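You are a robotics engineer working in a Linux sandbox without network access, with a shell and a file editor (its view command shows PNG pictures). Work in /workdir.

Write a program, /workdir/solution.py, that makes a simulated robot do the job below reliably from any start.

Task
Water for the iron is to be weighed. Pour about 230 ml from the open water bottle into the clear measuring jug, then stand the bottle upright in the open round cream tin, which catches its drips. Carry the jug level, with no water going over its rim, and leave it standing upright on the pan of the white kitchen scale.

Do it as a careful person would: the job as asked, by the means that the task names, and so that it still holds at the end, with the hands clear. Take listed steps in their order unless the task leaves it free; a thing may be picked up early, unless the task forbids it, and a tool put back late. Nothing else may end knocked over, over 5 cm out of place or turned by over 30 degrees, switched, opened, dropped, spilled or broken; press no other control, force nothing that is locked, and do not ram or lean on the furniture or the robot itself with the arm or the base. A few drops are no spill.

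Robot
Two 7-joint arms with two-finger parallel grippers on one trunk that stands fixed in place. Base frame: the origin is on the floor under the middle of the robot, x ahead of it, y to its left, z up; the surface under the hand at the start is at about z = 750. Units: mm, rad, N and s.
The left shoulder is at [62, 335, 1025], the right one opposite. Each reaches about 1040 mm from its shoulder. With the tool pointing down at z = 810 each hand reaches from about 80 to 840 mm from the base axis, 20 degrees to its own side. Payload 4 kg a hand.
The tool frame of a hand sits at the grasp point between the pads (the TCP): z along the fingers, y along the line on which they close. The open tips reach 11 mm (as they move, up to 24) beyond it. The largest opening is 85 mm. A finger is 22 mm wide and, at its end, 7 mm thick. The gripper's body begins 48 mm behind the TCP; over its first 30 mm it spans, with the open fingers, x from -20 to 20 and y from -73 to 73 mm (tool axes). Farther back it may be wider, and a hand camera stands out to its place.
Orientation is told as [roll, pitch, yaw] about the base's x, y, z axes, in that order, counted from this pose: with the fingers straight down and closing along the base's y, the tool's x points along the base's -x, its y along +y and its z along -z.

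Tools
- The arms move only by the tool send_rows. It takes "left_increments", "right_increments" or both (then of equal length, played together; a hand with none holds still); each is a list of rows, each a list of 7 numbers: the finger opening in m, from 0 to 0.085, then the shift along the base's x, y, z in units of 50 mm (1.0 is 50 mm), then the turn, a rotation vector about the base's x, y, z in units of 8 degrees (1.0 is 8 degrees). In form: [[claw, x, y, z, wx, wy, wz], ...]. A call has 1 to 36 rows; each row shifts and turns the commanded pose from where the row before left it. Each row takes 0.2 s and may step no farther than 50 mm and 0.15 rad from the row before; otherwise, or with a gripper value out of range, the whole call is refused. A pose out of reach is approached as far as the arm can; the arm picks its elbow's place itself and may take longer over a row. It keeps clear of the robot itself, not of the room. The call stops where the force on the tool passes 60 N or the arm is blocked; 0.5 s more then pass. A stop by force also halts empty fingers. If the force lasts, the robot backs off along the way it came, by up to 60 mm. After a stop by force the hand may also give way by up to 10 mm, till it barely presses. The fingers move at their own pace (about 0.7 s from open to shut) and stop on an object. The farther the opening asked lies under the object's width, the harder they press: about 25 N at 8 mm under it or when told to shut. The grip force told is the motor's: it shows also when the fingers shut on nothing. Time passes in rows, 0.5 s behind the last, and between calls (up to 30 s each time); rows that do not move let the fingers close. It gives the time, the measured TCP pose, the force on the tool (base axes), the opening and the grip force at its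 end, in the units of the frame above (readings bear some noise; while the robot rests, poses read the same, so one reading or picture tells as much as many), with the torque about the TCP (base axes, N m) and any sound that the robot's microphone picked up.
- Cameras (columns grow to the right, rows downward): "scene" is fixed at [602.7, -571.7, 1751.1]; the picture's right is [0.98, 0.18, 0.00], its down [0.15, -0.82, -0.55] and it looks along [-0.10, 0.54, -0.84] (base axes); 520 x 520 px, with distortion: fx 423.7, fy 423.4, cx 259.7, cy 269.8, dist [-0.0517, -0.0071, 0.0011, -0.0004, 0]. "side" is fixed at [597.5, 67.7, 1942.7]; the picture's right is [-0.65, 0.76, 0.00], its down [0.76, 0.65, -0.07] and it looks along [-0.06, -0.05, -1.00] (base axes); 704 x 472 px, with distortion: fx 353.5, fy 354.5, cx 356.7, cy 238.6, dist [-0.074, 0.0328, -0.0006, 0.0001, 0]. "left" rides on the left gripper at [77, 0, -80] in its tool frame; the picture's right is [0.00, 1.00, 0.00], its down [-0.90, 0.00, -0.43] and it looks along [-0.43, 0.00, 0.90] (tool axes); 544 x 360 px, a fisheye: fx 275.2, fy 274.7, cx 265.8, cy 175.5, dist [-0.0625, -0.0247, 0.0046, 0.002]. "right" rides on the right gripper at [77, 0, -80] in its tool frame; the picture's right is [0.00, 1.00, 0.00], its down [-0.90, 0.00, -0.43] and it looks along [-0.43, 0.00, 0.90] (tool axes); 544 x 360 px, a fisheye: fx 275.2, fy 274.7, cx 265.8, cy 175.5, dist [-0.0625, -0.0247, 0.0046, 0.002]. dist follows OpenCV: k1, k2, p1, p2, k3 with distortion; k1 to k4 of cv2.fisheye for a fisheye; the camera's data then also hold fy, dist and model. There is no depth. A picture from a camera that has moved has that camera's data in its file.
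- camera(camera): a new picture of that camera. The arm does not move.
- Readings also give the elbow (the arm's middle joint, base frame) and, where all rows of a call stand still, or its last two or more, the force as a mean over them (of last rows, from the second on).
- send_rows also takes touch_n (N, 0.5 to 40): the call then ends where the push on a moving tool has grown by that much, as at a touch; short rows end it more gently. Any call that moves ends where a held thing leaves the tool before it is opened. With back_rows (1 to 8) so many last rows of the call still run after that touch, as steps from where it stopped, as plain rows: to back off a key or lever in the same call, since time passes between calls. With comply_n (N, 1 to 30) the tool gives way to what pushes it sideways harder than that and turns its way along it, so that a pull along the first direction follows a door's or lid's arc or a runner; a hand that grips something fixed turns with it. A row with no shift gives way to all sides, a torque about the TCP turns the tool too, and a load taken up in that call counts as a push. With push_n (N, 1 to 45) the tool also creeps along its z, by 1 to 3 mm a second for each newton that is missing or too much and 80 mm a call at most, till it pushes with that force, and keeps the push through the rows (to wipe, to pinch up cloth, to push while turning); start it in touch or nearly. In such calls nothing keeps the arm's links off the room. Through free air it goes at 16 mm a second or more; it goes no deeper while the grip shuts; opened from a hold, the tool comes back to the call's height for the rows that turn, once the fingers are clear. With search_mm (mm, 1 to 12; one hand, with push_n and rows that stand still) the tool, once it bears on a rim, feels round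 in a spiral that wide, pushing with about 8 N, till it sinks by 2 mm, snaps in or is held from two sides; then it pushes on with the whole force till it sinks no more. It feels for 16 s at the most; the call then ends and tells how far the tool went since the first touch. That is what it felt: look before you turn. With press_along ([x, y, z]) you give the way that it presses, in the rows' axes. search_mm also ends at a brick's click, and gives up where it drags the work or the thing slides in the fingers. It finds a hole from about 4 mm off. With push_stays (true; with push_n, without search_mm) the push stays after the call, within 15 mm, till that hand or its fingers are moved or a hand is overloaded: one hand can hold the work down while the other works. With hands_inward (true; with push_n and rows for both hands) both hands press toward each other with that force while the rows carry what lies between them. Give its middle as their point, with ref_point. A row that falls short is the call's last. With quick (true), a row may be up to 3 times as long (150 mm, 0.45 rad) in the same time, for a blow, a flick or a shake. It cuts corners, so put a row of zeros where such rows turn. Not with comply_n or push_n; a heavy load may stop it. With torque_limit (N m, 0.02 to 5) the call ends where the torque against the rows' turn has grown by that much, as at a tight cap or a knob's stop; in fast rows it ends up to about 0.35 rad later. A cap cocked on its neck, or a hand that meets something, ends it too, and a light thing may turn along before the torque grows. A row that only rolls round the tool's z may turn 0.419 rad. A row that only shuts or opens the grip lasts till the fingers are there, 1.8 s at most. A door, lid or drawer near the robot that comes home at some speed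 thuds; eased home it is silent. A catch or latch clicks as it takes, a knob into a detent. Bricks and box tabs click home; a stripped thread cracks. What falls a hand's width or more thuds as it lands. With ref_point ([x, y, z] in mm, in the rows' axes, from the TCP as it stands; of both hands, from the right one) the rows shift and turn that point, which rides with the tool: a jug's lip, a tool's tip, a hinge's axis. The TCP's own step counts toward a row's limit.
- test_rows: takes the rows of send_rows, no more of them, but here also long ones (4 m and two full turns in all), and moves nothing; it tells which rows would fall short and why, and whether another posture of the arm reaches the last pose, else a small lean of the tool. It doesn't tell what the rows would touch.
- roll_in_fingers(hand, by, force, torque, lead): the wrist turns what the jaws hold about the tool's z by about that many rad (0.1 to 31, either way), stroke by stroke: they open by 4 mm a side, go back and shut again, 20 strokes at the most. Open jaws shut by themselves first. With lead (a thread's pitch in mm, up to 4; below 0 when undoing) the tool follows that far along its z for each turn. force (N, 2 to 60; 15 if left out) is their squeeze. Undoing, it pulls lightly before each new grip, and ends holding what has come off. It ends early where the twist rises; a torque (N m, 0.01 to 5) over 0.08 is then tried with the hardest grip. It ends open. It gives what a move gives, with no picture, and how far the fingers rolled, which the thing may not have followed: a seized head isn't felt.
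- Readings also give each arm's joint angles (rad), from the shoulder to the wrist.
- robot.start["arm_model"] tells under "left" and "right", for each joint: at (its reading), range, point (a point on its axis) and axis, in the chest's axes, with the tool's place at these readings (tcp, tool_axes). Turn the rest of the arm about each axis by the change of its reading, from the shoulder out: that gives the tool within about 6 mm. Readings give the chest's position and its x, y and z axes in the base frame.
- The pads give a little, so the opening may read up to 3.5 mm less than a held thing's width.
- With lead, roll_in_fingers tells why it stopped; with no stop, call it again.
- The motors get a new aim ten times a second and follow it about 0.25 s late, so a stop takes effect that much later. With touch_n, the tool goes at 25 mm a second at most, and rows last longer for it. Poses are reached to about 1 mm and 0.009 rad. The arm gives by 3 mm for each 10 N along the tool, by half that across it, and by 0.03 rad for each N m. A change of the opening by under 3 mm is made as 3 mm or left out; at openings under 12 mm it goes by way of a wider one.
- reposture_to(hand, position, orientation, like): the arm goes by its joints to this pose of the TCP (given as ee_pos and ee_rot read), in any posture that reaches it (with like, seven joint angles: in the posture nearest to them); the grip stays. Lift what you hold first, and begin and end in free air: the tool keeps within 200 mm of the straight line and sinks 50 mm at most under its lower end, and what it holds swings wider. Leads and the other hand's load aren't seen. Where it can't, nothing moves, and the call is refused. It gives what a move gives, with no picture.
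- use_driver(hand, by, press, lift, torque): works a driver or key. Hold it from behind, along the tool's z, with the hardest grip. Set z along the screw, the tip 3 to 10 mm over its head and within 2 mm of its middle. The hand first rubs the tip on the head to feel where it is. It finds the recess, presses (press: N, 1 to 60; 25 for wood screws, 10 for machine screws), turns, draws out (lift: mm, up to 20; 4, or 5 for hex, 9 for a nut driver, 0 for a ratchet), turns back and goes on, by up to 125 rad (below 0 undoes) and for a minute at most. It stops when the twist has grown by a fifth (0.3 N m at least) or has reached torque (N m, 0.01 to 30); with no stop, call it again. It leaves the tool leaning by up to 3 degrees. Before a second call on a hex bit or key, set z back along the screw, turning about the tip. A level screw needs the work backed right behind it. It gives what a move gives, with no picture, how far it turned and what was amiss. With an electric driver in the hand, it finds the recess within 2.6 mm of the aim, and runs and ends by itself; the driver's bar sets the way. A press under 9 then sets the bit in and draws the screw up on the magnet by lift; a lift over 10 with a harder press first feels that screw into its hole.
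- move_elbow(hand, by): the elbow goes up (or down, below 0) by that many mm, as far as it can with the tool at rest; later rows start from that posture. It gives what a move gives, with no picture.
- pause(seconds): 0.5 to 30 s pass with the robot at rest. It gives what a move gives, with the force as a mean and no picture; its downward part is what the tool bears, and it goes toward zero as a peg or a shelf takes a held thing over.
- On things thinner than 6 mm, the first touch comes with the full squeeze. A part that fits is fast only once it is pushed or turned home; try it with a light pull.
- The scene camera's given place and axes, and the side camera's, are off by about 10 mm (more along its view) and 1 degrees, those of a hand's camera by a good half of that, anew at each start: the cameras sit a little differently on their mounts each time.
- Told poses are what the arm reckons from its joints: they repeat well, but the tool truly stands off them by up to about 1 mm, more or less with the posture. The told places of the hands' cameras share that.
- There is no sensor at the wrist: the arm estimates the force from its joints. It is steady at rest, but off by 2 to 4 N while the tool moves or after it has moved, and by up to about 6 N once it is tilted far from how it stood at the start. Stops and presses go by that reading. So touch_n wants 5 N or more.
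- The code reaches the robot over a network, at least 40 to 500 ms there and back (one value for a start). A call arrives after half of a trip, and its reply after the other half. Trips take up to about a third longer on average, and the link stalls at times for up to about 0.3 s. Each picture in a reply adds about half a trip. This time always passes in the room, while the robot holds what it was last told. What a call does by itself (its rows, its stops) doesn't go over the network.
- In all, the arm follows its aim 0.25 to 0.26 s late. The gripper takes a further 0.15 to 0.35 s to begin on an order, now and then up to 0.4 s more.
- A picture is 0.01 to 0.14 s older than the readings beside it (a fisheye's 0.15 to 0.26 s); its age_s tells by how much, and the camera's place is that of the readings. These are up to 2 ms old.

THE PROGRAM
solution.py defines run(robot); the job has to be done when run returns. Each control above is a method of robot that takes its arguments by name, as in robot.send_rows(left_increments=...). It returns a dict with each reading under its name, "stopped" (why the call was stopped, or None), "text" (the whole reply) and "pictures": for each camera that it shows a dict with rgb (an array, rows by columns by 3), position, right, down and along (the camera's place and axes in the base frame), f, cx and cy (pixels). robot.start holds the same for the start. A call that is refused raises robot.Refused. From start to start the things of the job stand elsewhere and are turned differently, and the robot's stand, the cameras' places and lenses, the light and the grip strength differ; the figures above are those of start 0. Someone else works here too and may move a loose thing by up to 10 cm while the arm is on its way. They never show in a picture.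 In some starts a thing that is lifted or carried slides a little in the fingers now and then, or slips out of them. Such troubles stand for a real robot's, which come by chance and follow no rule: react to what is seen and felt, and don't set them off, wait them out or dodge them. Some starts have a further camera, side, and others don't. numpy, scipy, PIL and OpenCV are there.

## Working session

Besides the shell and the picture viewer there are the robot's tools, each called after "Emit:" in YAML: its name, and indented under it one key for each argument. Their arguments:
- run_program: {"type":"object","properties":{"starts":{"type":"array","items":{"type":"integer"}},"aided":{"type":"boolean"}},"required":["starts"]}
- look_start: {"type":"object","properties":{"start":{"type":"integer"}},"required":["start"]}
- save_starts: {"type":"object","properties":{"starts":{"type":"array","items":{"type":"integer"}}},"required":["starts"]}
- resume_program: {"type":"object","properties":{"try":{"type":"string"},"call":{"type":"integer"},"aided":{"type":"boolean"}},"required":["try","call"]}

Start 0 reads:
t: 0.0
left_ee_pos: [340.5, 160.4, 1205.2]
left_ee_rot: [0.0, 0.0, 0.0]
left_force: [0.0, 0.0, 0.0]
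left_torque: [0.0, 0.0, 0.0]
left_grip_width: 85.2
left_grip_force: 0.0
left_joint angles: [0.464, 0.052, -0.082, 1.295, 0.003, 1.796, 2.595]
left_elbow: [81.8, 324.9, 1445.1]
right_ee_pos: [447.3, -106.6, 1105.9]
right_ee_rot: [0.0, 0.0, -0.002]
right_force: [0.0, 0.0, 0.0]
right_torque: [0.0, 0.0, 0.0]
right_grip_width: 85.2
right_grip_force: 0.1
right_joint angles: [0.211, 0.361, -0.476, 1.264, 0.162, 1.555, 2.477]
right_elbow: [203.8, -304.9, 1420.2]
chest position: [-0.0, 0.0, 1024.8]
chest axes: [[1.0, -0.0002, 0.0], [0.0002, 1.0, 0.0], [0.0, 0.0, 1.0]]
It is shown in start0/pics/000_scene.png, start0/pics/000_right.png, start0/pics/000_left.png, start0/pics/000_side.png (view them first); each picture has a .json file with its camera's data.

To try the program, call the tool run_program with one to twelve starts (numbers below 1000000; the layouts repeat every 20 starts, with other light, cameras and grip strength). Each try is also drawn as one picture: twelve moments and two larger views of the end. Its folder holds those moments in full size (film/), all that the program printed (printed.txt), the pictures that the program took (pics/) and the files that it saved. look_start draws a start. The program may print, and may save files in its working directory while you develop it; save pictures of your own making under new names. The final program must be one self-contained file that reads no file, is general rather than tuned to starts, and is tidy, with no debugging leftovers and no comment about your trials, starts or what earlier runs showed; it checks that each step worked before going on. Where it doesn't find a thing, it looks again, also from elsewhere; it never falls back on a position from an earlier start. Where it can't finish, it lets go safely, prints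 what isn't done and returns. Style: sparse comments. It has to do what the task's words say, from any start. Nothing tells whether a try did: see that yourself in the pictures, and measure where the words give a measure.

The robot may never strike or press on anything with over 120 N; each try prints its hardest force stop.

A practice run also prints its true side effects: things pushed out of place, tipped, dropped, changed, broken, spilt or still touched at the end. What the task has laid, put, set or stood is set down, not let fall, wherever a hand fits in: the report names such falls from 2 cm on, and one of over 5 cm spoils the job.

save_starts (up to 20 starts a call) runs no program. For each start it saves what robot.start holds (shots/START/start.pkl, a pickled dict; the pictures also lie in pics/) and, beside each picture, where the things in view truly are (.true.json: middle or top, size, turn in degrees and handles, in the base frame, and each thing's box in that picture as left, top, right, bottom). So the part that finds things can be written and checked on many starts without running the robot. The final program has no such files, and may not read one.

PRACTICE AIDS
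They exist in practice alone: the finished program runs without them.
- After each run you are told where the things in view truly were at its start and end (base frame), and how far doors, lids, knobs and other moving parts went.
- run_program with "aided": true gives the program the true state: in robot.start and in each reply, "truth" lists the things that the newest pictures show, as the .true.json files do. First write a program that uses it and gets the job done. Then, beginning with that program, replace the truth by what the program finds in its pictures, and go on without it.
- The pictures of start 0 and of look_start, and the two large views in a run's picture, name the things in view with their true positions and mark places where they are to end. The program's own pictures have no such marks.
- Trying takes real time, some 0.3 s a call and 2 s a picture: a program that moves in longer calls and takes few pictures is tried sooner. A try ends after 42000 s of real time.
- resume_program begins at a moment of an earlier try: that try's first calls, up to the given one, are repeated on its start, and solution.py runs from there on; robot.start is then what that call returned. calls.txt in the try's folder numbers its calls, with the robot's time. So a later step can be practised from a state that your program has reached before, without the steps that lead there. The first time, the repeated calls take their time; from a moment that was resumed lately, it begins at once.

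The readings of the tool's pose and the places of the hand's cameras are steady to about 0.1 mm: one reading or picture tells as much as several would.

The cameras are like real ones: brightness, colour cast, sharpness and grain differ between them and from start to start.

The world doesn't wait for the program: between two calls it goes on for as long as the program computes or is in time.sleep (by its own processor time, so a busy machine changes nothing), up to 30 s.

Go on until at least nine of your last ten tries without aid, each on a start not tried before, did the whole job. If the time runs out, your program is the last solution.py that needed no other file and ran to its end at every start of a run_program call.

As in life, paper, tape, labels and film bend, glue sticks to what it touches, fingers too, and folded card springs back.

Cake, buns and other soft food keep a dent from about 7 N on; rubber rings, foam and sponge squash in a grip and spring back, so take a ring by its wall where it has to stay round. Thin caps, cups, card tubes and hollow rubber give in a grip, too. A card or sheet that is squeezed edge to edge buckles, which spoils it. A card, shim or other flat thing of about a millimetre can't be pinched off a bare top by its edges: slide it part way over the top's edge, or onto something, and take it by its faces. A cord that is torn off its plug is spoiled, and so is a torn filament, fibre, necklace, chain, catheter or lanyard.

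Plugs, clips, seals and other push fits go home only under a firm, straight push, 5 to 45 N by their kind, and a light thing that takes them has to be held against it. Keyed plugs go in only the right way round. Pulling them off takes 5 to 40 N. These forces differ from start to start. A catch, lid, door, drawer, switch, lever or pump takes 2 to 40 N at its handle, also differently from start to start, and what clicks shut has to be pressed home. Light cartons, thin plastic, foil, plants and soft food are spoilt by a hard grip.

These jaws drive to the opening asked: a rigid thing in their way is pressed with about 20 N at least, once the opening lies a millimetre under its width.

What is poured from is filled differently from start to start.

```bash
cd /workdir; ls -laR . | head -50; cat start0/pics/*.json; nproc; free -g; python3 -c "import sys,cv2,scipy,numpy;print(sys.version,cv2.__version__,scipy.__version__,numpy.__version__)"; pip list 2>/dev/null
```

```text
.:
total 16
drwxr-xr-x  4 agent agent 4096 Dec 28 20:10 .
drwxr-xr-x 22 root  root  4096 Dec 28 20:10 ..
drwxr-xr-x  2 agent agent 4096 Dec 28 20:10 pics
drwxr-xr-x  3 agent agent 4096 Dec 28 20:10 start0

./pics:
total 8
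drwxr-xr-x 2 agent agent 4096 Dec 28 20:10 .
drwxr-xr-x 4 agent agent 4096 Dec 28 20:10 ..

./start0:
total 12
drwxr-xr-x 3 agent agent 4096 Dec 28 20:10 .
drwxr-xr-x 4 agent agent 4096 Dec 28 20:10 ..
drwxr-xr-x 2 agent agent 4096 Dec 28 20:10 pics

./start0/pics:
total 1508
drwxr-xr-x 2 agent agent   4096 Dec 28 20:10 .
drwxr-xr-x 3 agent agent   4096 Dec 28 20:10 ..
-rw-r--r-- 1 agent agent    269 Jan  1  1970 000_left.json
-rw-r--r-- 1 agent agent 311746 Jan  1  1970 000_left.png
-rw-r--r-- 1 agent agent    270 Jan  1  1970 000_right.json
-rw-r--r-- 1 agent agent 288630 Jan  1  1970 000_right.png
-rw-r--r-- 1 agent agent    275 Jan  1  1970 000_scene.json
-rw-r--r-- 1 agent agent 375065 Jan  1  1970 000_scene.png
-rw-r--r-- 1 agent agent    273 Jan  1  1970 000_side.json
-rw-r--r-- 1 agent agent 533878 Jan  1  1970 000_side.png
{"position": [263.3, 161.0, 1284.6], "right": [0.0001, 1.0, -0.0002], "down": [0.9033, 0.0001, 0.4291], "along": [0.4291, -0.0001, -0.9033], "f": 275.2, "cx": 265.8, "cy": 175.5, "fy": 274.7, "dist": [-0.0625, -0.0247, 0.0046, 0.002], "model": "fisheye", "age_s": 0.18}{"position": [370.2, -107.3, 1186.1], "right": [0.0014, 1.0, -0.0002], "down": [0.903, -0.0013, 0.4295], "along": [0.4295, -0.0008, -0.903], "f": 275.2, "cx": 265.8, "cy": 175.5, "fy": 274.7, "dist": [-0.0625, -0.0247, 0.0046, 0.002], "model": "fisheye", "age_s": 0.218}{"position": [602.7, -571.7, 1751.1], "right": [0.9841, 0.1775, 0.0], "down": [0.1485, -0.8235, -0.5475], "along": [-0.0972, 0.5388, -0.8368], "f": 423.7, "cx": 259.7, "cy": 269.8, "fy": 423.4, "dist": [-0.0517, -0.0071, 0.0011, -0.0004, 0], "model": "radial", "age_s": 0.11}{"position": [597.5, 67.7, 1942.7], "right": [-0.6516, 0.7586, 0.0], "down": [0.7564, 0.6498, -0.0748], "along": [-0.0568, -0.0488, -0.9972], "f":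 353.5, "cx": 356.7, "cy": 238.6, "fy": 354.5, "dist": [-0.074, 0.0328, -0.0006, 0.0001, 0], "model": "radial", "age_s": 0.107}2
               total        used        free      shared  buff/cache   available
Mem:               3           0           3           0           0           3
Swap:              0           0           0
3.13.15 (main, Aug  5 2026, 12:25:43) [GCC 15.3.0] 4.12.0 1.16.1 2.3.5
```

View /workdir/start0/pics/000_scene.png

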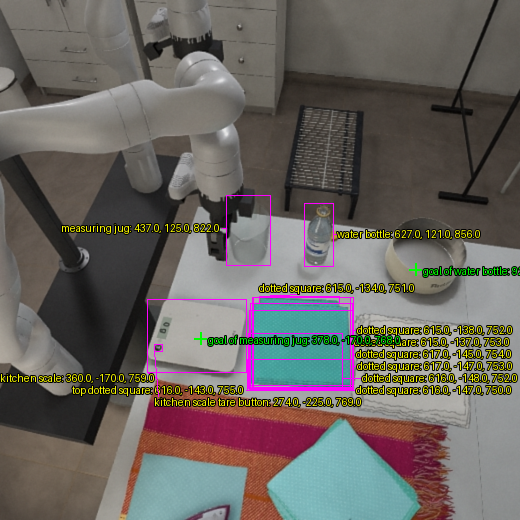

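View /workdir/start0/pics/000_right.png

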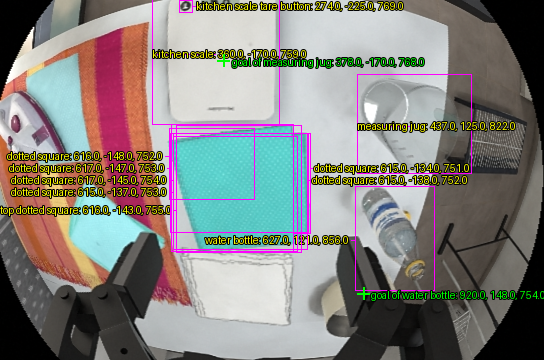

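View /workdir/start0/pics/000_left.png

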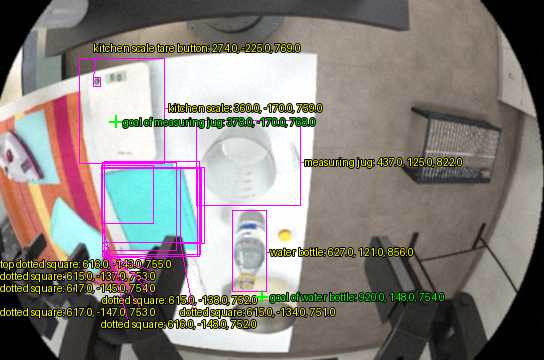

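View /workdir/start0/pics/000_side.png

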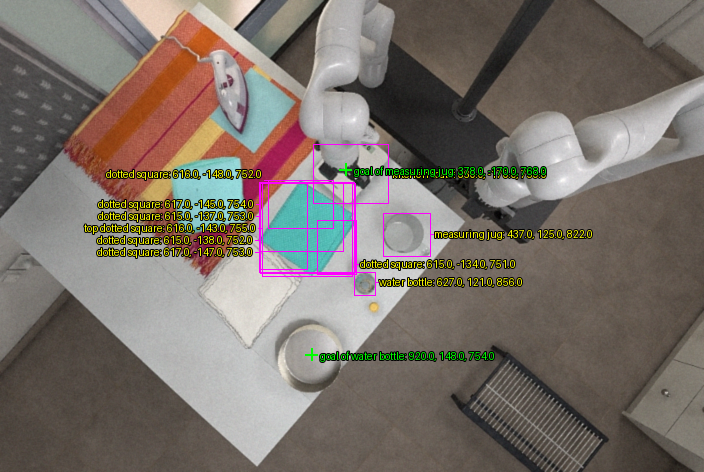

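Emit:
save_starts:
  starts: [0,1,2,3,4,5,6,7,8,9,10,11,12,13,14,15,16,17,18,19]

```text
shots/0: start.pkl, pics/000_scene.true.json, pics/000_right.true.json, pics/000_left.true.json, pics/000_side.true.json
shots/1: start.pkl, pics/000_scene.true.json, pics/000_right.true.json, pics/000_left.true.json, pics/000_side.true.json
shots/2: start.pkl, pics/000_scene.true.json, pics/000_right.true.json, pics/000_left.true.json, pics/000_side.true.json
shots/3: start.pkl, pics/000_scene.true.json, pics/000_right.true.json, pics/000_left.true.json, pics/000_side.true.json
shots/4: start.pkl, pics/000_scene.true.json, pics/000_right.true.json, pics/000_left.true.json, pics/000_side.true.json
shots/5: start.pkl, pics/000_scene.true.json, pics/000_right.true.json, pics/000_left.true.json, pics/000_side.true.json
shots/6: start.pkl, pics/000_scene.true.json, pics/000_right.true.json, pics/000_left.true.json, pics/000_side.true.json
shots/7: start.pkl, pics/000_scene.true.json, pics/000_right.true.json, pics/000_left.true.json, pics/000_side.true.json
shots/8: start.pkl, pics/000_scene.true.json, pics/000_right.true.json, pics/000_left.true.json, pics/000_side.true.json
shots/9: start.pkl, pics/000_scene.true.json, pics/000_right.true.json, pics/000_left.true.json, pics/000_side.true.json
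shots/10: start.pkl, pics/000_scene.true.json, pics/000_right.true.json, pics/000_left.true.json, pics/000_side.true.json
shots/11: start.pkl, pics/000_scene.true.json, pics/000_right.true.json, pics/000_left.true.json, pics/000_side.true.json
shots/12: start.pkl, pics/000_scene.true.json, pics/000_right.true.json, pics/000_left.true.json, pics/000_side.true.json
shots/13: start.pkl, pics/000_scene.true.json, pics/000_right.true.json, pics/000_left.true.json, pics/000_side.true.json
shots/14: start.pkl, pics/000_scene.true.json, pics/000_right.true.json, pics/000_left.true.json, pics/000_side.true.json
shots/15: start.pkl, pics/000_scene.true.json, pics/000_right.true.json, pics/000_left.true.json, pics/000_side.true.json
shots/16: start.pkl, pics/000_scene.true.json, pics/000_right.true.json, pics/000_left.true.json, pics/000_side.true.json
shots/17: start.pkl, pics/000_scene.true.json, pics/000_right.true.json, pics/000_left.true.json, pics/000_side.true.json
shots/18: start.pkl, pics/000_scene.true.json, pics/000_right.true.json, pics/000_left.true.json, pics/000_side.true.json
shots/19: start.pkl, pics/000_scene.true.json, pics/000_right.true.json, pics/000_left.true.json, pics/000_side.true.json
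```

```bash
cd /workdir; ls shots/0 shots/0/pics; cat shots/0/pics/000_scene.true.json; echo; python3 -c "
import pickle,numpy as np
s=pickle.load(open('shots/0/start.pkl','rb'))
for k,v in s.items():
    if k=='pictures':
        for c,p in v.items(): print(c,{a:(b if a!='rgb' else b.shape) for a,b in p.items()})
    else: print(k,':',v)
"
```

```text
shots/0:
pics
start.pkl

shots/0/pics:
000_left.json
000_left.png
000_left.true.json
000_right.json
000_right.png
000_right.true.json
000_scene.json
000_scene.png
000_scene.true.json
000_side.json
000_side.png
000_side.true.json
{"time_s": 0.0, "things": [{"name": "water bottle", "centre": [627.0, 121.0, 856.0], "size": [64.0, 64.0, 213.0], "yaw": -45.0, "tilt": 0, "foot_top_z": [750.0, 963.0], "box": [304, 203, 333, 266]}, {"name": "measuring jug", "centre": [437.0, 125.0, 822.0], "size": [173.0, 120.0, 145.0], "yaw": 94.0, "tilt": 0, "foot_top_z": [750.0, 895.0], "handles": [[432.0, 205.0, 830.0]], "box": [226, 195, 270, 265]}, {"name": "button tin", "top": [920.0, 148.0, 754.0], "size": [143.0, 143.0], "yaw": 33.0}, {"name": "kitchen scale pan", "top": [378.0, -170.0, 768.0], "size": [146.0, 140.0], "yaw": -90.0}, {"name": "kitchen scale", "centre": [360.0, -170.0, 759.0], "size": [170.0, 220.0, 18.0], "yaw": -90.0, "tilt": 0, "foot_top_z": [750.0, 768.0], "box": [147, 299, 246, 372]}, {"name": "top dotted square", "centre": [616.0, -143.0, 755.0], "corners": [[750.0, -232.0, 755.0], [729.0, -25.0, 753.0], [478.0, -56.0, 754.0], [510.0, -257.0, 755.0]], "top_z": 759.0, "own_corners": [[478.0, -56.0, 754.0], [510.0, -257.0, 755.0], [750.0, -232.0, 755.0], [729.0, -25.0, 753.0]], "lies_open": 1.0, "box": [250, 303, 352, 385]}, {"name": "dotted square", "centre": [615.0, -137.0, 753.0], "corners": [[750.0, -238.0, 753.0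], [703.0, -14.0, 752.0], [494.0, -35.0, 752.0], [513.0, -263.0, 754.0]], "top_z": 756.0, "own_corners": [[494.0, -35.0, 752.0], [513.0, -263.0, 754.0], [750.0, -238.0, 753.0], [703.0, -14.0, 752.0]], "lies_open": 1.0, "box": [252, 297, 350, 387]}, {"name": "dotted square", "centre": [617.0, -145.0, 754.0], "corners": [[751.0, -237.0, 754.0], [728.0, -26.0, 752.0], [480.0, -57.0, 753.0], [510.0, -261.0, 754.0]], "top_z": 758.0, "own_corners": [[480.0, -57.0, 753.0], [510.0, -261.0, 754.0], [751.0, -237.0, 754.0], [728.0, -26.0, 752.0]], "lies_open": 1.0, "box": [250, 303, 352, 387]}, {"name": "dotted square", "centre": [615.0, -138.0, 752.0], "corners": [[753.0, -238.0, 752.0], [698.0, -11.0, 751.0], [494.0, -34.0, 751.0], [517.0, -269.0, 752.0]], "top_z": 753.0, "own_corners": [[494.0, -34.0, 751.0], [517.0, -269.0, 752.0], [753.0, -238.0, 752.0], [698.0, -11.0, 751.0]], "lies_open": 1.0, "box": [253, 297, 353, 388]}, {"name": "dotted square", "centre": [615.0, -134.0, 751.0], "corners": [[752.0, -233.0, 751.0], [701.0, -8.0, 750.0], [493.0, -30.0, 750.0], [516.0, -265.0, 751.0]], "top_z": 751.0, "own_corners": [[493.0, -30.0, 750.0], [516.0, -265.0, 751.0], [752.0, -233.0, 751.0], [701.0, -8.0, 750.0]], "lies_open": 1.0, "box": [259, 296, 339, 303]}, {"name": "dotted square", "centre": [617.0, -147.0, 753.0], "corners": [[752.0, -241.0, 753.0], [728.0, -25.0, 751.0], [479.0, -55.0, 751.0], [510.0, -267.0, 753.0]], "top_z": 755.0, "own_corners": [[479.0, -55.0, 751.0], [510.0, -267.0, 753.0], [752.0, -241.0, 753.0], [728.0, -25.0, 751.0]], "lies_open": 1.0, "box": [249, 310, 353, 389]}, {"name": "dotted square", "centre": [616.0, -148.0, 752.0], "corners": [[748.0, -240.0, 751.0], [727.0, -26.0, 751.0], [479.0, -57.0, 751.0], [508.0, -271.0, 752.0]], "top_z": 753.0, "own_corners":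 [[479.0, -57.0, 751.0], [508.0, -271.0, 752.0], [748.0, -240.0, 751.0], [727.0, -26.0, 751.0]], "lies_open": 1.0, "box": [248, 333, 342, 388]}, {"name": "dotted square", "centre": [616.0, -147.0, 750.0], "corners": [[751.0, -242.0, 750.0], [726.0, -24.0, 750.0], [481.0, -54.0, 750.0], [506.0, -269.0, 750.0]], "top_z": 750.0, "own_corners": [[481.0, -54.0, 750.0], [506.0, -269.0, 750.0], [751.0, -242.0, 750.0], [726.0, -24.0, 750.0]], "lies_open": 1.0, "box": [247, 359, 352, 390]}, {"name": "kitchen scale tare button", "centre": [274.0, -225.0, 769.0], "handles": [[274.0, -225.0, 771.0]], "moves": "slides", "axis": [0.0, 0.0, -1.0], "now": -0.0, "shut_open": [0.0, 2.0], "box": [154, 344, 162, 351]}]}
stopped : None
text : t: 0.0
left_ee_pos: [340.5, 160.4, 1205.2]
left_ee_rot: [0.0, 0.0, 0.0]
left_force: [0.0, 0.0, 0.0]
left_torque: [0.0, 0.0, 0.0]
left_grip_width: 85.2
left_grip_force: 0.0
left_joint angles: [0.464, 0.052, -0.082, 1.295, 0.003, 1.796, 2.595]
left_elbow: [81.8, 324.9, 1445.1]
right_ee_pos: [447.3, -106.6, 1105.9]
right_ee_rot: [0.0, 0.0, -0.002]
right_force: [0.0, 0.0, 0.0]
right_torque: [0.0, 0.0, 0.0]
right_grip_width: 85.2
right_grip_force: 0.1
right_joint angles: [0.211, 0.361, -0.476, 1.264, 0.162, 1.555, 2.477]
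right_elbow: [203.8, -304.9, 1420.2]
chest position: [-0.0, 0.0, 1024.8]
chest axes: [[1.0, -0.0002, 0.0], [0.0002, 1.0, 0.0], [0.0, 0.0, 1.0]]
t : 0.0
left_ee_pos : [340.5, 160.4, 1205.2]
left_ee_rot : [0.0, 0.0, 0.0]
left_force : [0.0, 0.0, 0.0]
left_torque : [0.0, 0.0, 0.0]
left_grip_width : 85.2
left_grip_force : 0.0
left_joint angles : [0.464, 0.052, -0.082, 1.295, 0.003, 1.796, 2.595]
left_elbow : [81.8, 324.9, 1445.1]
right_ee_pos : [447.3, -106.6, 1105.9]
right_ee_rot : [0.0, 0.0, -0.002]
right_force : [0.0, 0.0, 0.0]
right_torque : [0.0, 0.0, 0.0]
right_grip_width : 85.2
right_grip_force : 0.1
right_joint angles : [0.211, 0.361, -0.476, 1.264, 0.162, 1.555, 2.477]
right_elbow : [203.8, -304.9, 1420.2]
chest position : [-0.0, 0.0, 1024.8]
chest axes : [[1.0, -0.0002, 0.0], [0.0002, 1.0, 0.0], [0.0, 0.0, 1.0]]
scene {'position': array([ 602.7, -571.7, 1751.1]), 'right': array([0.9841, 0.1775, 0.    ]), 'down': array([ 0.1485, -0.8235, -0.5475]), 'along': array([-0.0972,  0.5388, -0.8368]), 'f': 423.7, 'cx': 259.7, 'cy': 269.8, 'fy': 423.4, 'dist': array([-0.0517, -0.0071,  0.0011, -0.0004,  0.    ]), 'model': 'radial', 'age_s': 0.11, 'rgb': (520, 520, 3)}
right {'position': array([ 370.2, -107.3, 1186.1]), 'right': array([ 1.4e-03,  1.0e+00, -2.0e-04]), 'down': array([ 0.903 , -0.0013,  0.4295]), 'along': array([ 4.295e-01, -8.000e-04, -9.030e-01]), 'f': 275.2, 'cx': 265.8, 'cy': 175.5, 'fy': 274.7, 'dist': array([-0.0625, -0.0247,  0.0046,  0.002 ]), 'model': 'fisheye', 'age_s': 0.218, 'rgb': (360, 544, 3)}
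left {'position': array([ 263.3,  161. , 1284.6]), 'right': array([ 1.e-04,  1.e+00, -2.e-04]), 'down': array([9.033e-01, 1.000e-04, 4.291e-01]), 'along': array([ 4.291e-01, -1.000e-04, -9.033e-01]), 'f': 275.2, 'cx': 265.8, 'cy': 175.5, 'fy': 274.7, 'dist': array([-0.0625, -0.0247,  0.0046,  0.002 ]), 'model': 'fisheye', 'age_s': 0.18, 'rgb': (360, 544, 3)}
side {'position': array([ 597.5,   67.7, 1942.7]), 'right': array([-0.6516,  0.7586,  0.    ]), 'down': array([ 0.7564,  0.6498, -0.0748]), 'along': array([-0.0568, -0.0488, -0.9972]), 'f': 353.5, 'cx': 356.7, 'cy': 238.6, 'fy': 354.5, 'dist': array([-0.074 ,  0.0328, -0.0006,  0.0001,  0.    ]), 'model': 'radial', 'age_s': 0.107, 'rgb': (472, 704, 3)}
arm_model : {'left': {'at': [0.46408, 0.05288, -0.08168, 1.29416, 0.00384, 1.79525, 2.596], 'range': [[-3.05433, 3.05433], [-2.19911, 2.19911], [-3.05433, 3.05433], [0.03491, 2.53073], [-3.05433, 3.05433], [-2.04204, 2.04204], [-3.05433, 3.05433]], 'point': [[60.0, 330.0, -128.4], [62.4, 334.8, 0.0], [75.2, 335.5, 210.1], [81.9, 325.1, 420.2], [252.4, 214.3, 466.5], [340.6, 160.7, 490.0], [340.4, 160.5, 322.5]], 'axis': [[0.0, 0.0, -1.0], [0.4476, 0.8942, 0.0], [0.0473, -0.0237, 0.9986], [0.519, 0.8548, -0.0043], [0.834, -0.5052, 0.2219], [0.5182, 0.8552, -0.0006], [-0.0009, -0.0002, -1.0]], 'slides': [False, False, False, False, False, False, False], 'tcp': [340.3, 160.5, 180.5], 'tool_axes': [[-1.0, -0.0007, 0.0009], [-0.0007, 1.0, -0.0002], [-0.0009, -0.0002, -1.0]]}, 'right': {'at': [0.21118, 0.36076, -0.4763, 1.26344, 0.16266, 1.55491, 2.47732], 'range': [[-3.05433, 3.05433], [-2.19911, 2.19911], [-3.05433, 3.05433], [0.03491, 2.53073], [-3.05433, 3.05433], [-2.04204, 2.04204], [-3.05433, 3.05433]], 'point': [[60.0, -330.0, -128.4], [61.1, -335.3, 0.0], [135.1, -325.9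, 196.8], [203.8, -305.4, 394.7], [364.1, -172.1, 392.4], [447.5, -106.7, 390.7], [447.4, -106.6, 223.3]], 'axis': [[0.0, 0.0, 1.0], [-0.2096, 0.9778, 0.0], [-0.3451, -0.074, -0.9356], [-0.6058, 0.779, 0.1619], [-0.7877, -0.6158, 0.016], [-0.6159, 0.7878, 0.0], [0.0001, 0.0001, 1.0]], 'slides': [False, False, False, False, False, False, False], 'tcp': [447.3, -106.6, 81.2], 'tool_axes': [[-1.0, 0.0007, 0.0001], [0.0007, 1.0, -0.0001], [-0.0001, -0.0001, -1.0]]}}
```

```bash
cd /workdir; cat > summ.py <<'E'
import pickle,json,glob,sys
for i in map(int,sys.argv[1:]):
    s=pickle.load(open(f'shots/{i}/start.pkl','rb'))
    T={}
    for f in glob.glob(f'shots/{i}/pics/*.true.json'):
        for t in json.load(open(f))['things']: T[t['name']]=t
    print(i,list(s['pictures']),'L',s['left_ee_pos'],'R',s['right_ee_pos'],'scene',s['pictures']['scene']['position'],s['pictures']['scene']['rgb'].shape,s['pictures']['left']['rgb'].shape,s['pictures']['left']['f'],s['pictures']['left']['model'], s['chest position'])
    for n in T:
        if 'square' in n or 'tare' in n: continue
        t=T[n]; print('   ',n,t.get('centre',t.get('top')),t.get('size'),t.get('yaw'),t.get('handles',''),t.get('foot_top_z',''))
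E
python3 summ.py $(seq 0 19)
```

```text
0 ['scene', 'right', 'left', 'side'] L [340.5, 160.4, 1205.2] R [447.3, -106.6, 1105.9] scene [ 602.7 -571.7 1751.1] (520, 520, 3) (360, 544, 3) 275.2 fisheye [-0.0, 0.0, 1024.8]
    water bottle [627.0, 121.0, 856.0] [64.0, 64.0, 213.0] -45.0  [750.0, 963.0]
    measuring jug [437.0, 125.0, 822.0] [173.0, 120.0, 145.0] 94.0 [[432.0, 205.0, 830.0]] [750.0, 895.0]
    button tin [920.0, 148.0, 754.0] [143.0, 143.0] 33.0  
    kitchen scale pan [378.0, -170.0, 768.0] [146.0, 140.0] -90.0  
    kitchen scale [360.0, -170.0, 759.0] [170.0, 220.0, 18.0] -90.0  [750.0, 768.0]
1 ['scene', 'right', 'left', 'side'] L [323.1, 192.9, 1232.5] R [441.9, -125.7, 1106.0] scene [ 479.6  762.5 1558.6] (520, 520, 3) (360, 544, 3) 275.2 fisheye [-0.0, -0.0, 1024.9]
    water bottle [439.0, 43.0, 856.0] [64.0, 64.0, 213.0] 2.0  [750.0, 963.0]
    measuring jug [273.0, 175.0, 822.0] [173.0, 120.0, 145.0] 102.0 [[256.0, 254.0, 830.0]] [750.0, 895.0]
    button tin [818.0, 129.0, 754.0] [143.0, 143.0] 180.0  
    kitchen scale pan [328.0, -170.0, 768.0] [146.0, 140.0] -90.0  
    kitchen scale [310.0, -170.0, 759.0] [170.0, 220.0, 18.0] -90.0  [750.0, 768.0]
2 ['scene', 'right', 'left', 'side'] L [333.5, 174.3, 1189.9] R [419.2, -188.9, 1106.1] scene [ 971.  -562.6 1645.6] (520, 520, 3) (360, 544, 3) 275.2 fisheye [-0.1, 0.1, 1024.7]
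    water bottle [577.0, 72.0, 856.0] [64.0, 64.0, 213.0] 1.0  [750.0, 963.0]
    measuring jug [391.0, 78.0, 822.0] [173.0, 120.0, 145.0] 175.0 [[311.0, 86.0, 830.0]] [750.0, 895.0]
    button tin [873.0, 121.0, 754.0] [143.0, 143.0] -175.0  
    kitchen scale pan [328.0, -220.0, 768.0] [146.0, 140.0] -90.0  
    kitchen scale [310.0, -220.0, 759.0] [170.0, 220.0, 18.0] -90.0  [750.0, 768.0]
3 ['scene', 'right', 'left', 'side'] L [428.9, 165.2, 1105.9] R [435.7, -147.2, 1106.1] scene [ 230.1  754.1 1469.5] (520, 520, 3) (360, 544, 3) 275.2 fisheye [0.1, 0.0, 1024.8]
    water bottle [539.0, -14.0, 856.0] [64.0, 64.0, 213.0] -106.0  [750.0, 963.0]
    measuring jug [310.0, 108.0, 822.0] [173.0, 120.0, 145.0] 106.0 [[287.0, 185.0, 830.0]] [750.0, 895.0]
    button tin [926.0, 88.0, 754.0] [143.0, 143.0] -58.0  
    kitchen scale pan [328.0, -220.0, 768.0] [146.0, 140.0] -90.0  
    kitchen scale [310.0, -220.0, 759.0] [170.0, 220.0, 18.0] -90.0  [750.0, 768.0]
    lid [620.0, 150.0, 756.0] [32.0, 32.0, 13.0] -90.0  [750.0, 763.0]
4 ['scene', 'right', 'left', 'side'] L [315.1, 206.0, 1233.8] R [367.1, -80.0, 1182.3] scene [ 715.8 -749.2 1631.8] (520, 520, 3) (360, 544, 3) 275.2 fisheye [-0.1, -0.0, 1024.9]
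    water bottle [502.0, 124.0, 856.0] [64.0, 64.0, 213.0] -170.0  [750.0, 963.0]
    measuring jug [306.0, 129.0, 822.0] [173.0, 120.0, 145.0] 158.0 [[231.0, 159.0, 830.0]] [750.0, 895.0]
    button tin [912.0, 82.0, 754.0] [143.0, 143.0] -28.0  
    kitchen scale pan [328.0, -220.0, 768.0] [146.0, 140.0] -90.0  
    kitchen scale [310.0, -220.0, 759.0] [170.0, 220.0, 18.0] -90.0  [750.0, 768.0]
5 ['scene', 'right', 'left', 'side'] L [375.2, 265.9, 1142.4] R [449.8, -95.2, 1106.9] scene [1079.7 -371.4 1738.2] (520, 520, 3) (360, 544, 3) 275.2 fisheye [-0.2, 0.1, 1024.8]
    water bottle [751.0, 213.0, 856.0] [64.0, 64.0, 213.0] 107.0  [750.0, 963.0]
    measuring jug [312.0, 199.0, 822.0] [173.0, 120.0, 145.0] 6.0 [[391.0, 208.0, 830.0]] [750.0, 895.0]
    button tin [970.0, 159.0, 754.0] [143.0, 143.0] 102.0  
    kitchen scale pan [328.0, -120.0, 768.0] [146.0, 140.0] -90.0  
    kitchen scale [310.0, -120.0, 759.0] [170.0, 220.0, 18.0] -90.0  [750.0, 768.0]
6 ['scene', 'right', 'left', 'side'] L [305.3, 220.3, 1221.8] R [367.9, -76.8, 1140.9] scene [ 822.8  787.4 1550.9] (520, 520, 3) (360, 544, 3) 275.2 fisheye [0.1, 0.0, 1024.9]
    water bottle [597.0, 62.0, 856.0] [64.0, 64.0, 213.0] -8.0  [750.0, 963.0]
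    measuring jug [339.0, 167.0, 822.0] [173.0, 120.0, 145.0] 19.0 [[415.0, 193.0, 830.0]] [750.0, 895.0]
    button tin [969.0, 133.0, 754.0] [143.0, 143.0] -52.0  
    kitchen scale pan [378.0, -170.0, 768.0] [146.0, 140.0] -90.0  
    kitchen scale [360.0, -170.0, 759.0] [170.0, 220.0, 18.0] -90.0  [750.0, 768.0]
7 ['scene', 'right', 'left', 'side'] L [425.5, 175.5, 1153.4] R [356.5, -120.5, 1148.0] scene [1294.2  -73.8 1642.8] (520, 520, 3) (360, 544, 3) 275.2 fisheye [0.0, 0.1, 1024.8]
    water bottle [549.0, 146.0, 856.0] [64.0, 64.0, 213.0] 65.0  [750.0, 963.0]
    measuring jug [341.0, 67.0, 822.0] [173.0, 120.0, 145.0] -83.0 [[350.0, -12.0, 830.0]] [750.0, 895.0]
    button tin [961.0, 106.0, 754.0] [143.0, 143.0] -1.0  
    kitchen scale pan [328.0, -220.0, 768.0] [146.0, 140.0] -90.0  
    kitchen scale [310.0, -220.0, 759.0] [170.0, 220.0, 18.0] -90.0  [750.0, 768.0]
    lid [620.0, 150.0, 756.0] [32.0, 32.0, 13.0] -90.0  [750.0, 763.0]
8 ['scene', 'right', 'left', 'side'] L [410.7, 205.8, 1158.6] R [345.5, -149.5, 1181.8] scene [1057.5  747.8 1898.7] (520, 520, 3) (360, 544, 3) 275.2 fisheye [-0.2, 0.1, 1024.7]
    water bottle [644.0, 55.0, 856.0] [64.0, 64.0, 213.0] 30.0  [750.0, 963.0]
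    measuring jug [374.0, 54.0, 822.0] [173.0, 120.0, 145.0] -168.0 [[295.0, 37.0, 830.0]] [750.0, 895.0]
    button tin [878.0, 134.0, 754.0] [143.0, 143.0] 122.0  
    kitchen scale pan [378.0, -170.0, 768.0] [146.0, 140.0] -90.0  
    kitchen scale [360.0, -170.0, 759.0] [170.0, 220.0, 18.0] -90.0  [750.0, 768.0]
9 ['scene', 'right', 'left', 'side'] L [396.2, 234.5, 1157.7] R [448.1, -102.7, 1105.9] scene [ 540.5 -747.1 1676.3] (520, 520, 3) (360, 544, 3) 275.2 fisheye [0.1, 0.0, 1024.9]
    water bottle [516.0, 217.0, 856.0] [64.0, 64.0, 213.0] -24.0  [750.0, 963.0]
    measuring jug [283.0, 102.0, 822.0] [173.0, 120.0, 145.0] 21.0 [[358.0, 131.0, 830.0]] [750.0, 895.0]
    button tin [971.0, 132.0, 754.0] [143.0, 143.0] 151.0  
    kitchen scale pan [328.0, -170.0, 768.0] [146.0, 140.0] -90.0  
    kitchen scale [310.0, -170.0, 759.0] [170.0, 220.0, 18.0] -90.0  [750.0, 768.0]
10 ['scene', 'right', 'left', 'side'] L [362.7, 282.3, 1165.0] R [458.7, -20.1, 1141.4] scene [1243.3 -163.2 1712.1] (520, 520, 3) (360, 544, 3) 275.2 fisheye [-0.1, 0.1, 1024.5]
    water bottle [551.0, 196.0, 856.0] [64.0, 64.0, 213.0] 9.0  [750.0, 963.0]
    measuring jug [340.0, 255.0, 822.0] [173.0, 120.0, 145.0] 65.0 [[374.0, 328.0, 830.0]] [750.0, 895.0]
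    button tin [1013.0, 297.0, 754.0] [143.0, 143.0] -131.0  
    kitchen scale pan [328.0, -20.0, 768.0] [146.0, 140.0] -90.0  
    kitchen scale [310.0, -20.0, 759.0] [170.0, 220.0, 18.0] -90.0  [750.0, 768.0]
11 ['scene', 'right', 'left', 'side'] L [400.7, 225.9, 1135.3] R [438.1, -140.2, 1140.3] scene [1079.8 -391.4 1739.9] (520, 520, 3) (360, 544, 3) 275.2 fisheye [-0.1, 0.0, 1024.7]
    water bottle [547.0, 38.0, 856.0] [64.0, 64.0, 213.0] 66.0  [750.0, 963.0]
    measuring jug [384.0, 135.0, 822.0] [173.0, 120.0, 145.0] -127.0 [[335.0, 71.0, 830.0]] [750.0, 895.0]
    button tin [974.0, 132.0, 754.0] [143.0, 143.0] 111.0  
    kitchen scale pan [378.0, -170.0, 768.0] [146.0, 140.0] -90.0  
    kitchen scale [360.0, -170.0, 759.0] [170.0, 220.0, 18.0] -90.0  [750.0, 768.0]
12 ['scene', 'right', 'left', 'side'] L [383.0, 254.3, 1186.2] R [454.5, -68.5, 1105.8] scene [1279.5 -309.1 1950.6] (520, 520, 3) (360, 544, 3) 275.2 fisheye [-0.1, -0.1, 1024.7]
    water bottle [627.0, 125.0, 856.0] [64.0, 64.0, 213.0] -60.0  [750.0, 963.0]
    measuring jug [399.0, 171.0, 822.0] [173.0, 120.0, 145.0] -28.0 [[470.0, 134.0, 830.0]] [750.0, 895.0]
    button tin [838.0, 169.0, 754.0] [143.0, 143.0] -76.0  
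    kitchen scale pan [328.0, -120.0, 768.0] [146.0, 140.0] -90.0  
    kitchen scale [310.0, -120.0, 759.0] [170.0, 220.0, 18.0] -90.0  [750.0, 768.0]
13 ['scene', 'right', 'left', 'side'] L [338.6, 164.0, 1177.3] R [361.7, -103.0, 1149.8] scene [1016.7 -512.4 1678.3] (520, 520, 3) (360, 544, 3) 275.2 fisheye [-0.0, -0.1, 1024.7]
    water bottle [586.0, 62.0, 856.0] [64.0, 64.0, 213.0] -13.0  [750.0, 963.0]
    measuring jug [450.0, 98.0, 822.0] [173.0, 120.0, 145.0] -75.0 [[470.0, 20.0, 830.0]] [750.0, 895.0]
    button tin [940.0, 118.0, 754.0] [143.0, 143.0] -85.0  
    kitchen scale pan [378.0, -170.0, 768.0] [146.0, 140.0] -90.0  
    kitchen scale [360.0, -170.0, 759.0] [170.0, 220.0, 18.0] -90.0  [750.0, 768.0]
14 ['scene', 'right', 'left', 'side'] L [423.8, 178.5, 1156.6] R [426.2, -172.2, 1129.6] scene [  31.2  -17.2 1493.4] (520, 520, 3) (360, 544, 3) 275.2 fisheye [-0.1, -0.1, 1024.9]
    water bottle [541.0, 142.0, 856.0] [64.0, 64.0, 213.0] -109.0  [750.0, 963.0]
    measuring jug [392.0, 110.0, 822.0] [173.0, 120.0, 145.0] 96.0 [[383.0, 190.0, 830.0]] [750.0, 895.0]
    button tin [846.0, 105.0, 754.0] [143.0, 143.0] 161.0  
    kitchen scale pan [328.0, -220.0, 768.0] [146.0, 140.0] -90.0  
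    kitchen scale [310.0, -220.0, 759.0] [170.0, 220.0, 18.0] -90.0  [750.0, 768.0]
    lid [620.0, 150.0, 756.0] [32.0, 32.0, 13.0] -90.0  [750.0, 763.0]
15 ['scene', 'right', 'left', 'side'] L [338.0, 165.7, 1212.2] R [414.5, -199.0, 1148.8] scene [1073.5 -380.7 1715.4] (520, 520, 3) (360, 544, 3) 275.2 fisheye [0.1, -0.1, 1024.8]
    water bottle [583.0, 162.0, 856.0] [64.0, 64.0, 213.0] 77.0  [750.0, 963.0]
    measuring jug [330.0, 13.0, 822.0] [173.0, 120.0, 145.0] 12.0 [[409.0, 29.0, 830.0]] [750.0, 895.0]
    button tin [891.0, 85.0, 754.0] [143.0, 143.0] -37.0  
    kitchen scale pan [378.0, -220.0, 768.0] [146.0, 140.0] -90.0  
    kitchen scale [360.0, -220.0, 759.0] [170.0, 220.0, 18.0] -90.0  [750.0, 768.0]
16 ['scene', 'right', 'left', 'side'] L [427.8, 335.2, 1147.8] R [449.2, -98.8, 1106.1] scene [  24.     7.8 1482.6] (520, 520, 3) (360, 544, 3) 275.2 fisheye [-0.0, -0.1, 1024.9]
    water bottle [538.0, 184.0, 856.0] [64.0, 64.0, 213.0] -62.0  [750.0, 963.0]
    measuring jug [367.0, 156.0, 822.0] [173.0, 120.0, 145.0] 179.0 [[287.0, 158.0, 830.0]] [750.0, 895.0]
    button tin [981.0, 209.0, 754.0] [143.0, 143.0] 174.0  
    kitchen scale pan [428.0, -120.0, 768.0] [146.0, 140.0] -90.0  
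    kitchen scale [410.0, -120.0, 759.0] [170.0, 220.0, 18.0] -90.0  [750.0, 768.0]
17 ['scene', 'right', 'left', 'side'] L [380.9, 257.6, 1177.5] R [367.0, -79.0, 1167.0] scene [ 353.1  819.6 1510.8] (520, 520, 3) (360, 544, 3) 275.2 fisheye [-0.1, -0.0, 1024.6]
    water bottle [577.0, 89.0, 856.0] [64.0, 64.0, 213.0] -137.0  [750.0, 963.0]
    measuring jug [411.0, 156.0, 822.0] [173.0, 120.0, 145.0] -63.0 [[448.0, 85.0, 830.0]] [750.0, 895.0]
    button tin [957.0, 131.0, 754.0] [143.0, 143.0] 54.0  
    kitchen scale pan [328.0, -170.0, 768.0] [146.0, 140.0] -90.0  
    kitchen scale [310.0, -170.0, 759.0] [170.0, 220.0, 18.0] -90.0  [750.0, 768.0]
18 ['scene', 'right', 'left', 'side'] L [422.7, 342.7, 1133.4] R [440.6, -131.7, 1132.3] scene [  23.9   19.9 1484.9] (520, 520, 3) (360, 544, 3) 275.2 fisheye [0.0, 0.1, 1024.6]
    water bottle [649.0, 169.0, 856.0] [64.0, 64.0, 213.0] -84.0  [750.0, 963.0]
    measuring jug [401.0, 170.0, 822.0] [173.0, 120.0, 145.0] 120.0 [[361.0, 240.0, 830.0]] [750.0, 895.0]
    button tin [970.0, 177.0, 754.0] [143.0, 143.0] 145.0  
    kitchen scale pan [378.0, -120.0, 768.0] [146.0, 140.0] -90.0  
    kitchen scale [360.0, -120.0, 759.0] [170.0, 220.0, 18.0] -90.0  [750.0, 768.0]
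19 ['scene', 'right', 'left', 'side'] L [422.4, 181.2, 1155.8] R [365.2, -92.8, 1136.0] scene [1034.8 -380.7 1762.6] (520, 520, 3) (360, 544, 3) 275.2 fisheye [-0.1, -0.0, 1024.8]
    water bottle [752.0, 42.0, 856.0] [64.0, 64.0, 213.0] 136.0  [750.0, 963.0]
    measuring jug [502.0, 111.0, 822.0] [173.0, 120.0, 145.0] -136.0 [[444.0, 55.0, 830.0]] [750.0, 895.0]
    button tin [972.0, 149.0, 754.0] [143.0, 143.0] -127.0  
    kitchen scale pan [428.0, -170.0, 768.0] [146.0, 140.0] -90.0  
    kitchen scale [410.0, -170.0, 759.0] [170.0, 220.0, 18.0] -90.0  [750.0, 768.0]
```

```bash
cd /workdir; cat > mont.py <<'E'
import sys,cv2,numpy as np
def mont(files,cols,out,scale=1.0,labels=None):
    ims=[cv2.imread(f) if isinstance(f,str) else f for f in files]
    ims=[cv2.resize(i,None,fx=scale,fy=scale,interpolation=cv2.INTER_AREA if scale<1 else cv2.INTER_CUBIC) for i in ims]
    h=max(i.shape[0] for i in ims); w=max(i.shape[1] for i in ims)
    rows=(len(ims)+cols-1)//cols
    M=np.zeros((rows*h,cols*w,3),np.uint8)
    for k,i in enumerate(ims):
        r,c=divmod(k,cols); M[r*h:r*h+i.shape[0],c*w:c*w+i.shape[1]]=i
        l=labels[k] if labels else (files[k][-28:] if isinstance(files[k],str) else str(k))
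        cv2.putText(M,l,(c*w+3,r*h+14),0,0.45,(0,255,255),1)
    cv2.imwrite(out,M)
if __name__=='__main__':
    mont(sys.argv[4:],int(sys.argv[2]),sys.argv[1],float(sys.argv[3]))
E
mkdir -p v; python3 mont.py v/a.png 4 0.9 shots/{0..11}/pics/000_scene.png;  python3 mont.py v/b.png 4 0.9 shots/{12..19}/pics/000_scene.png
```

```text
(no output)
```

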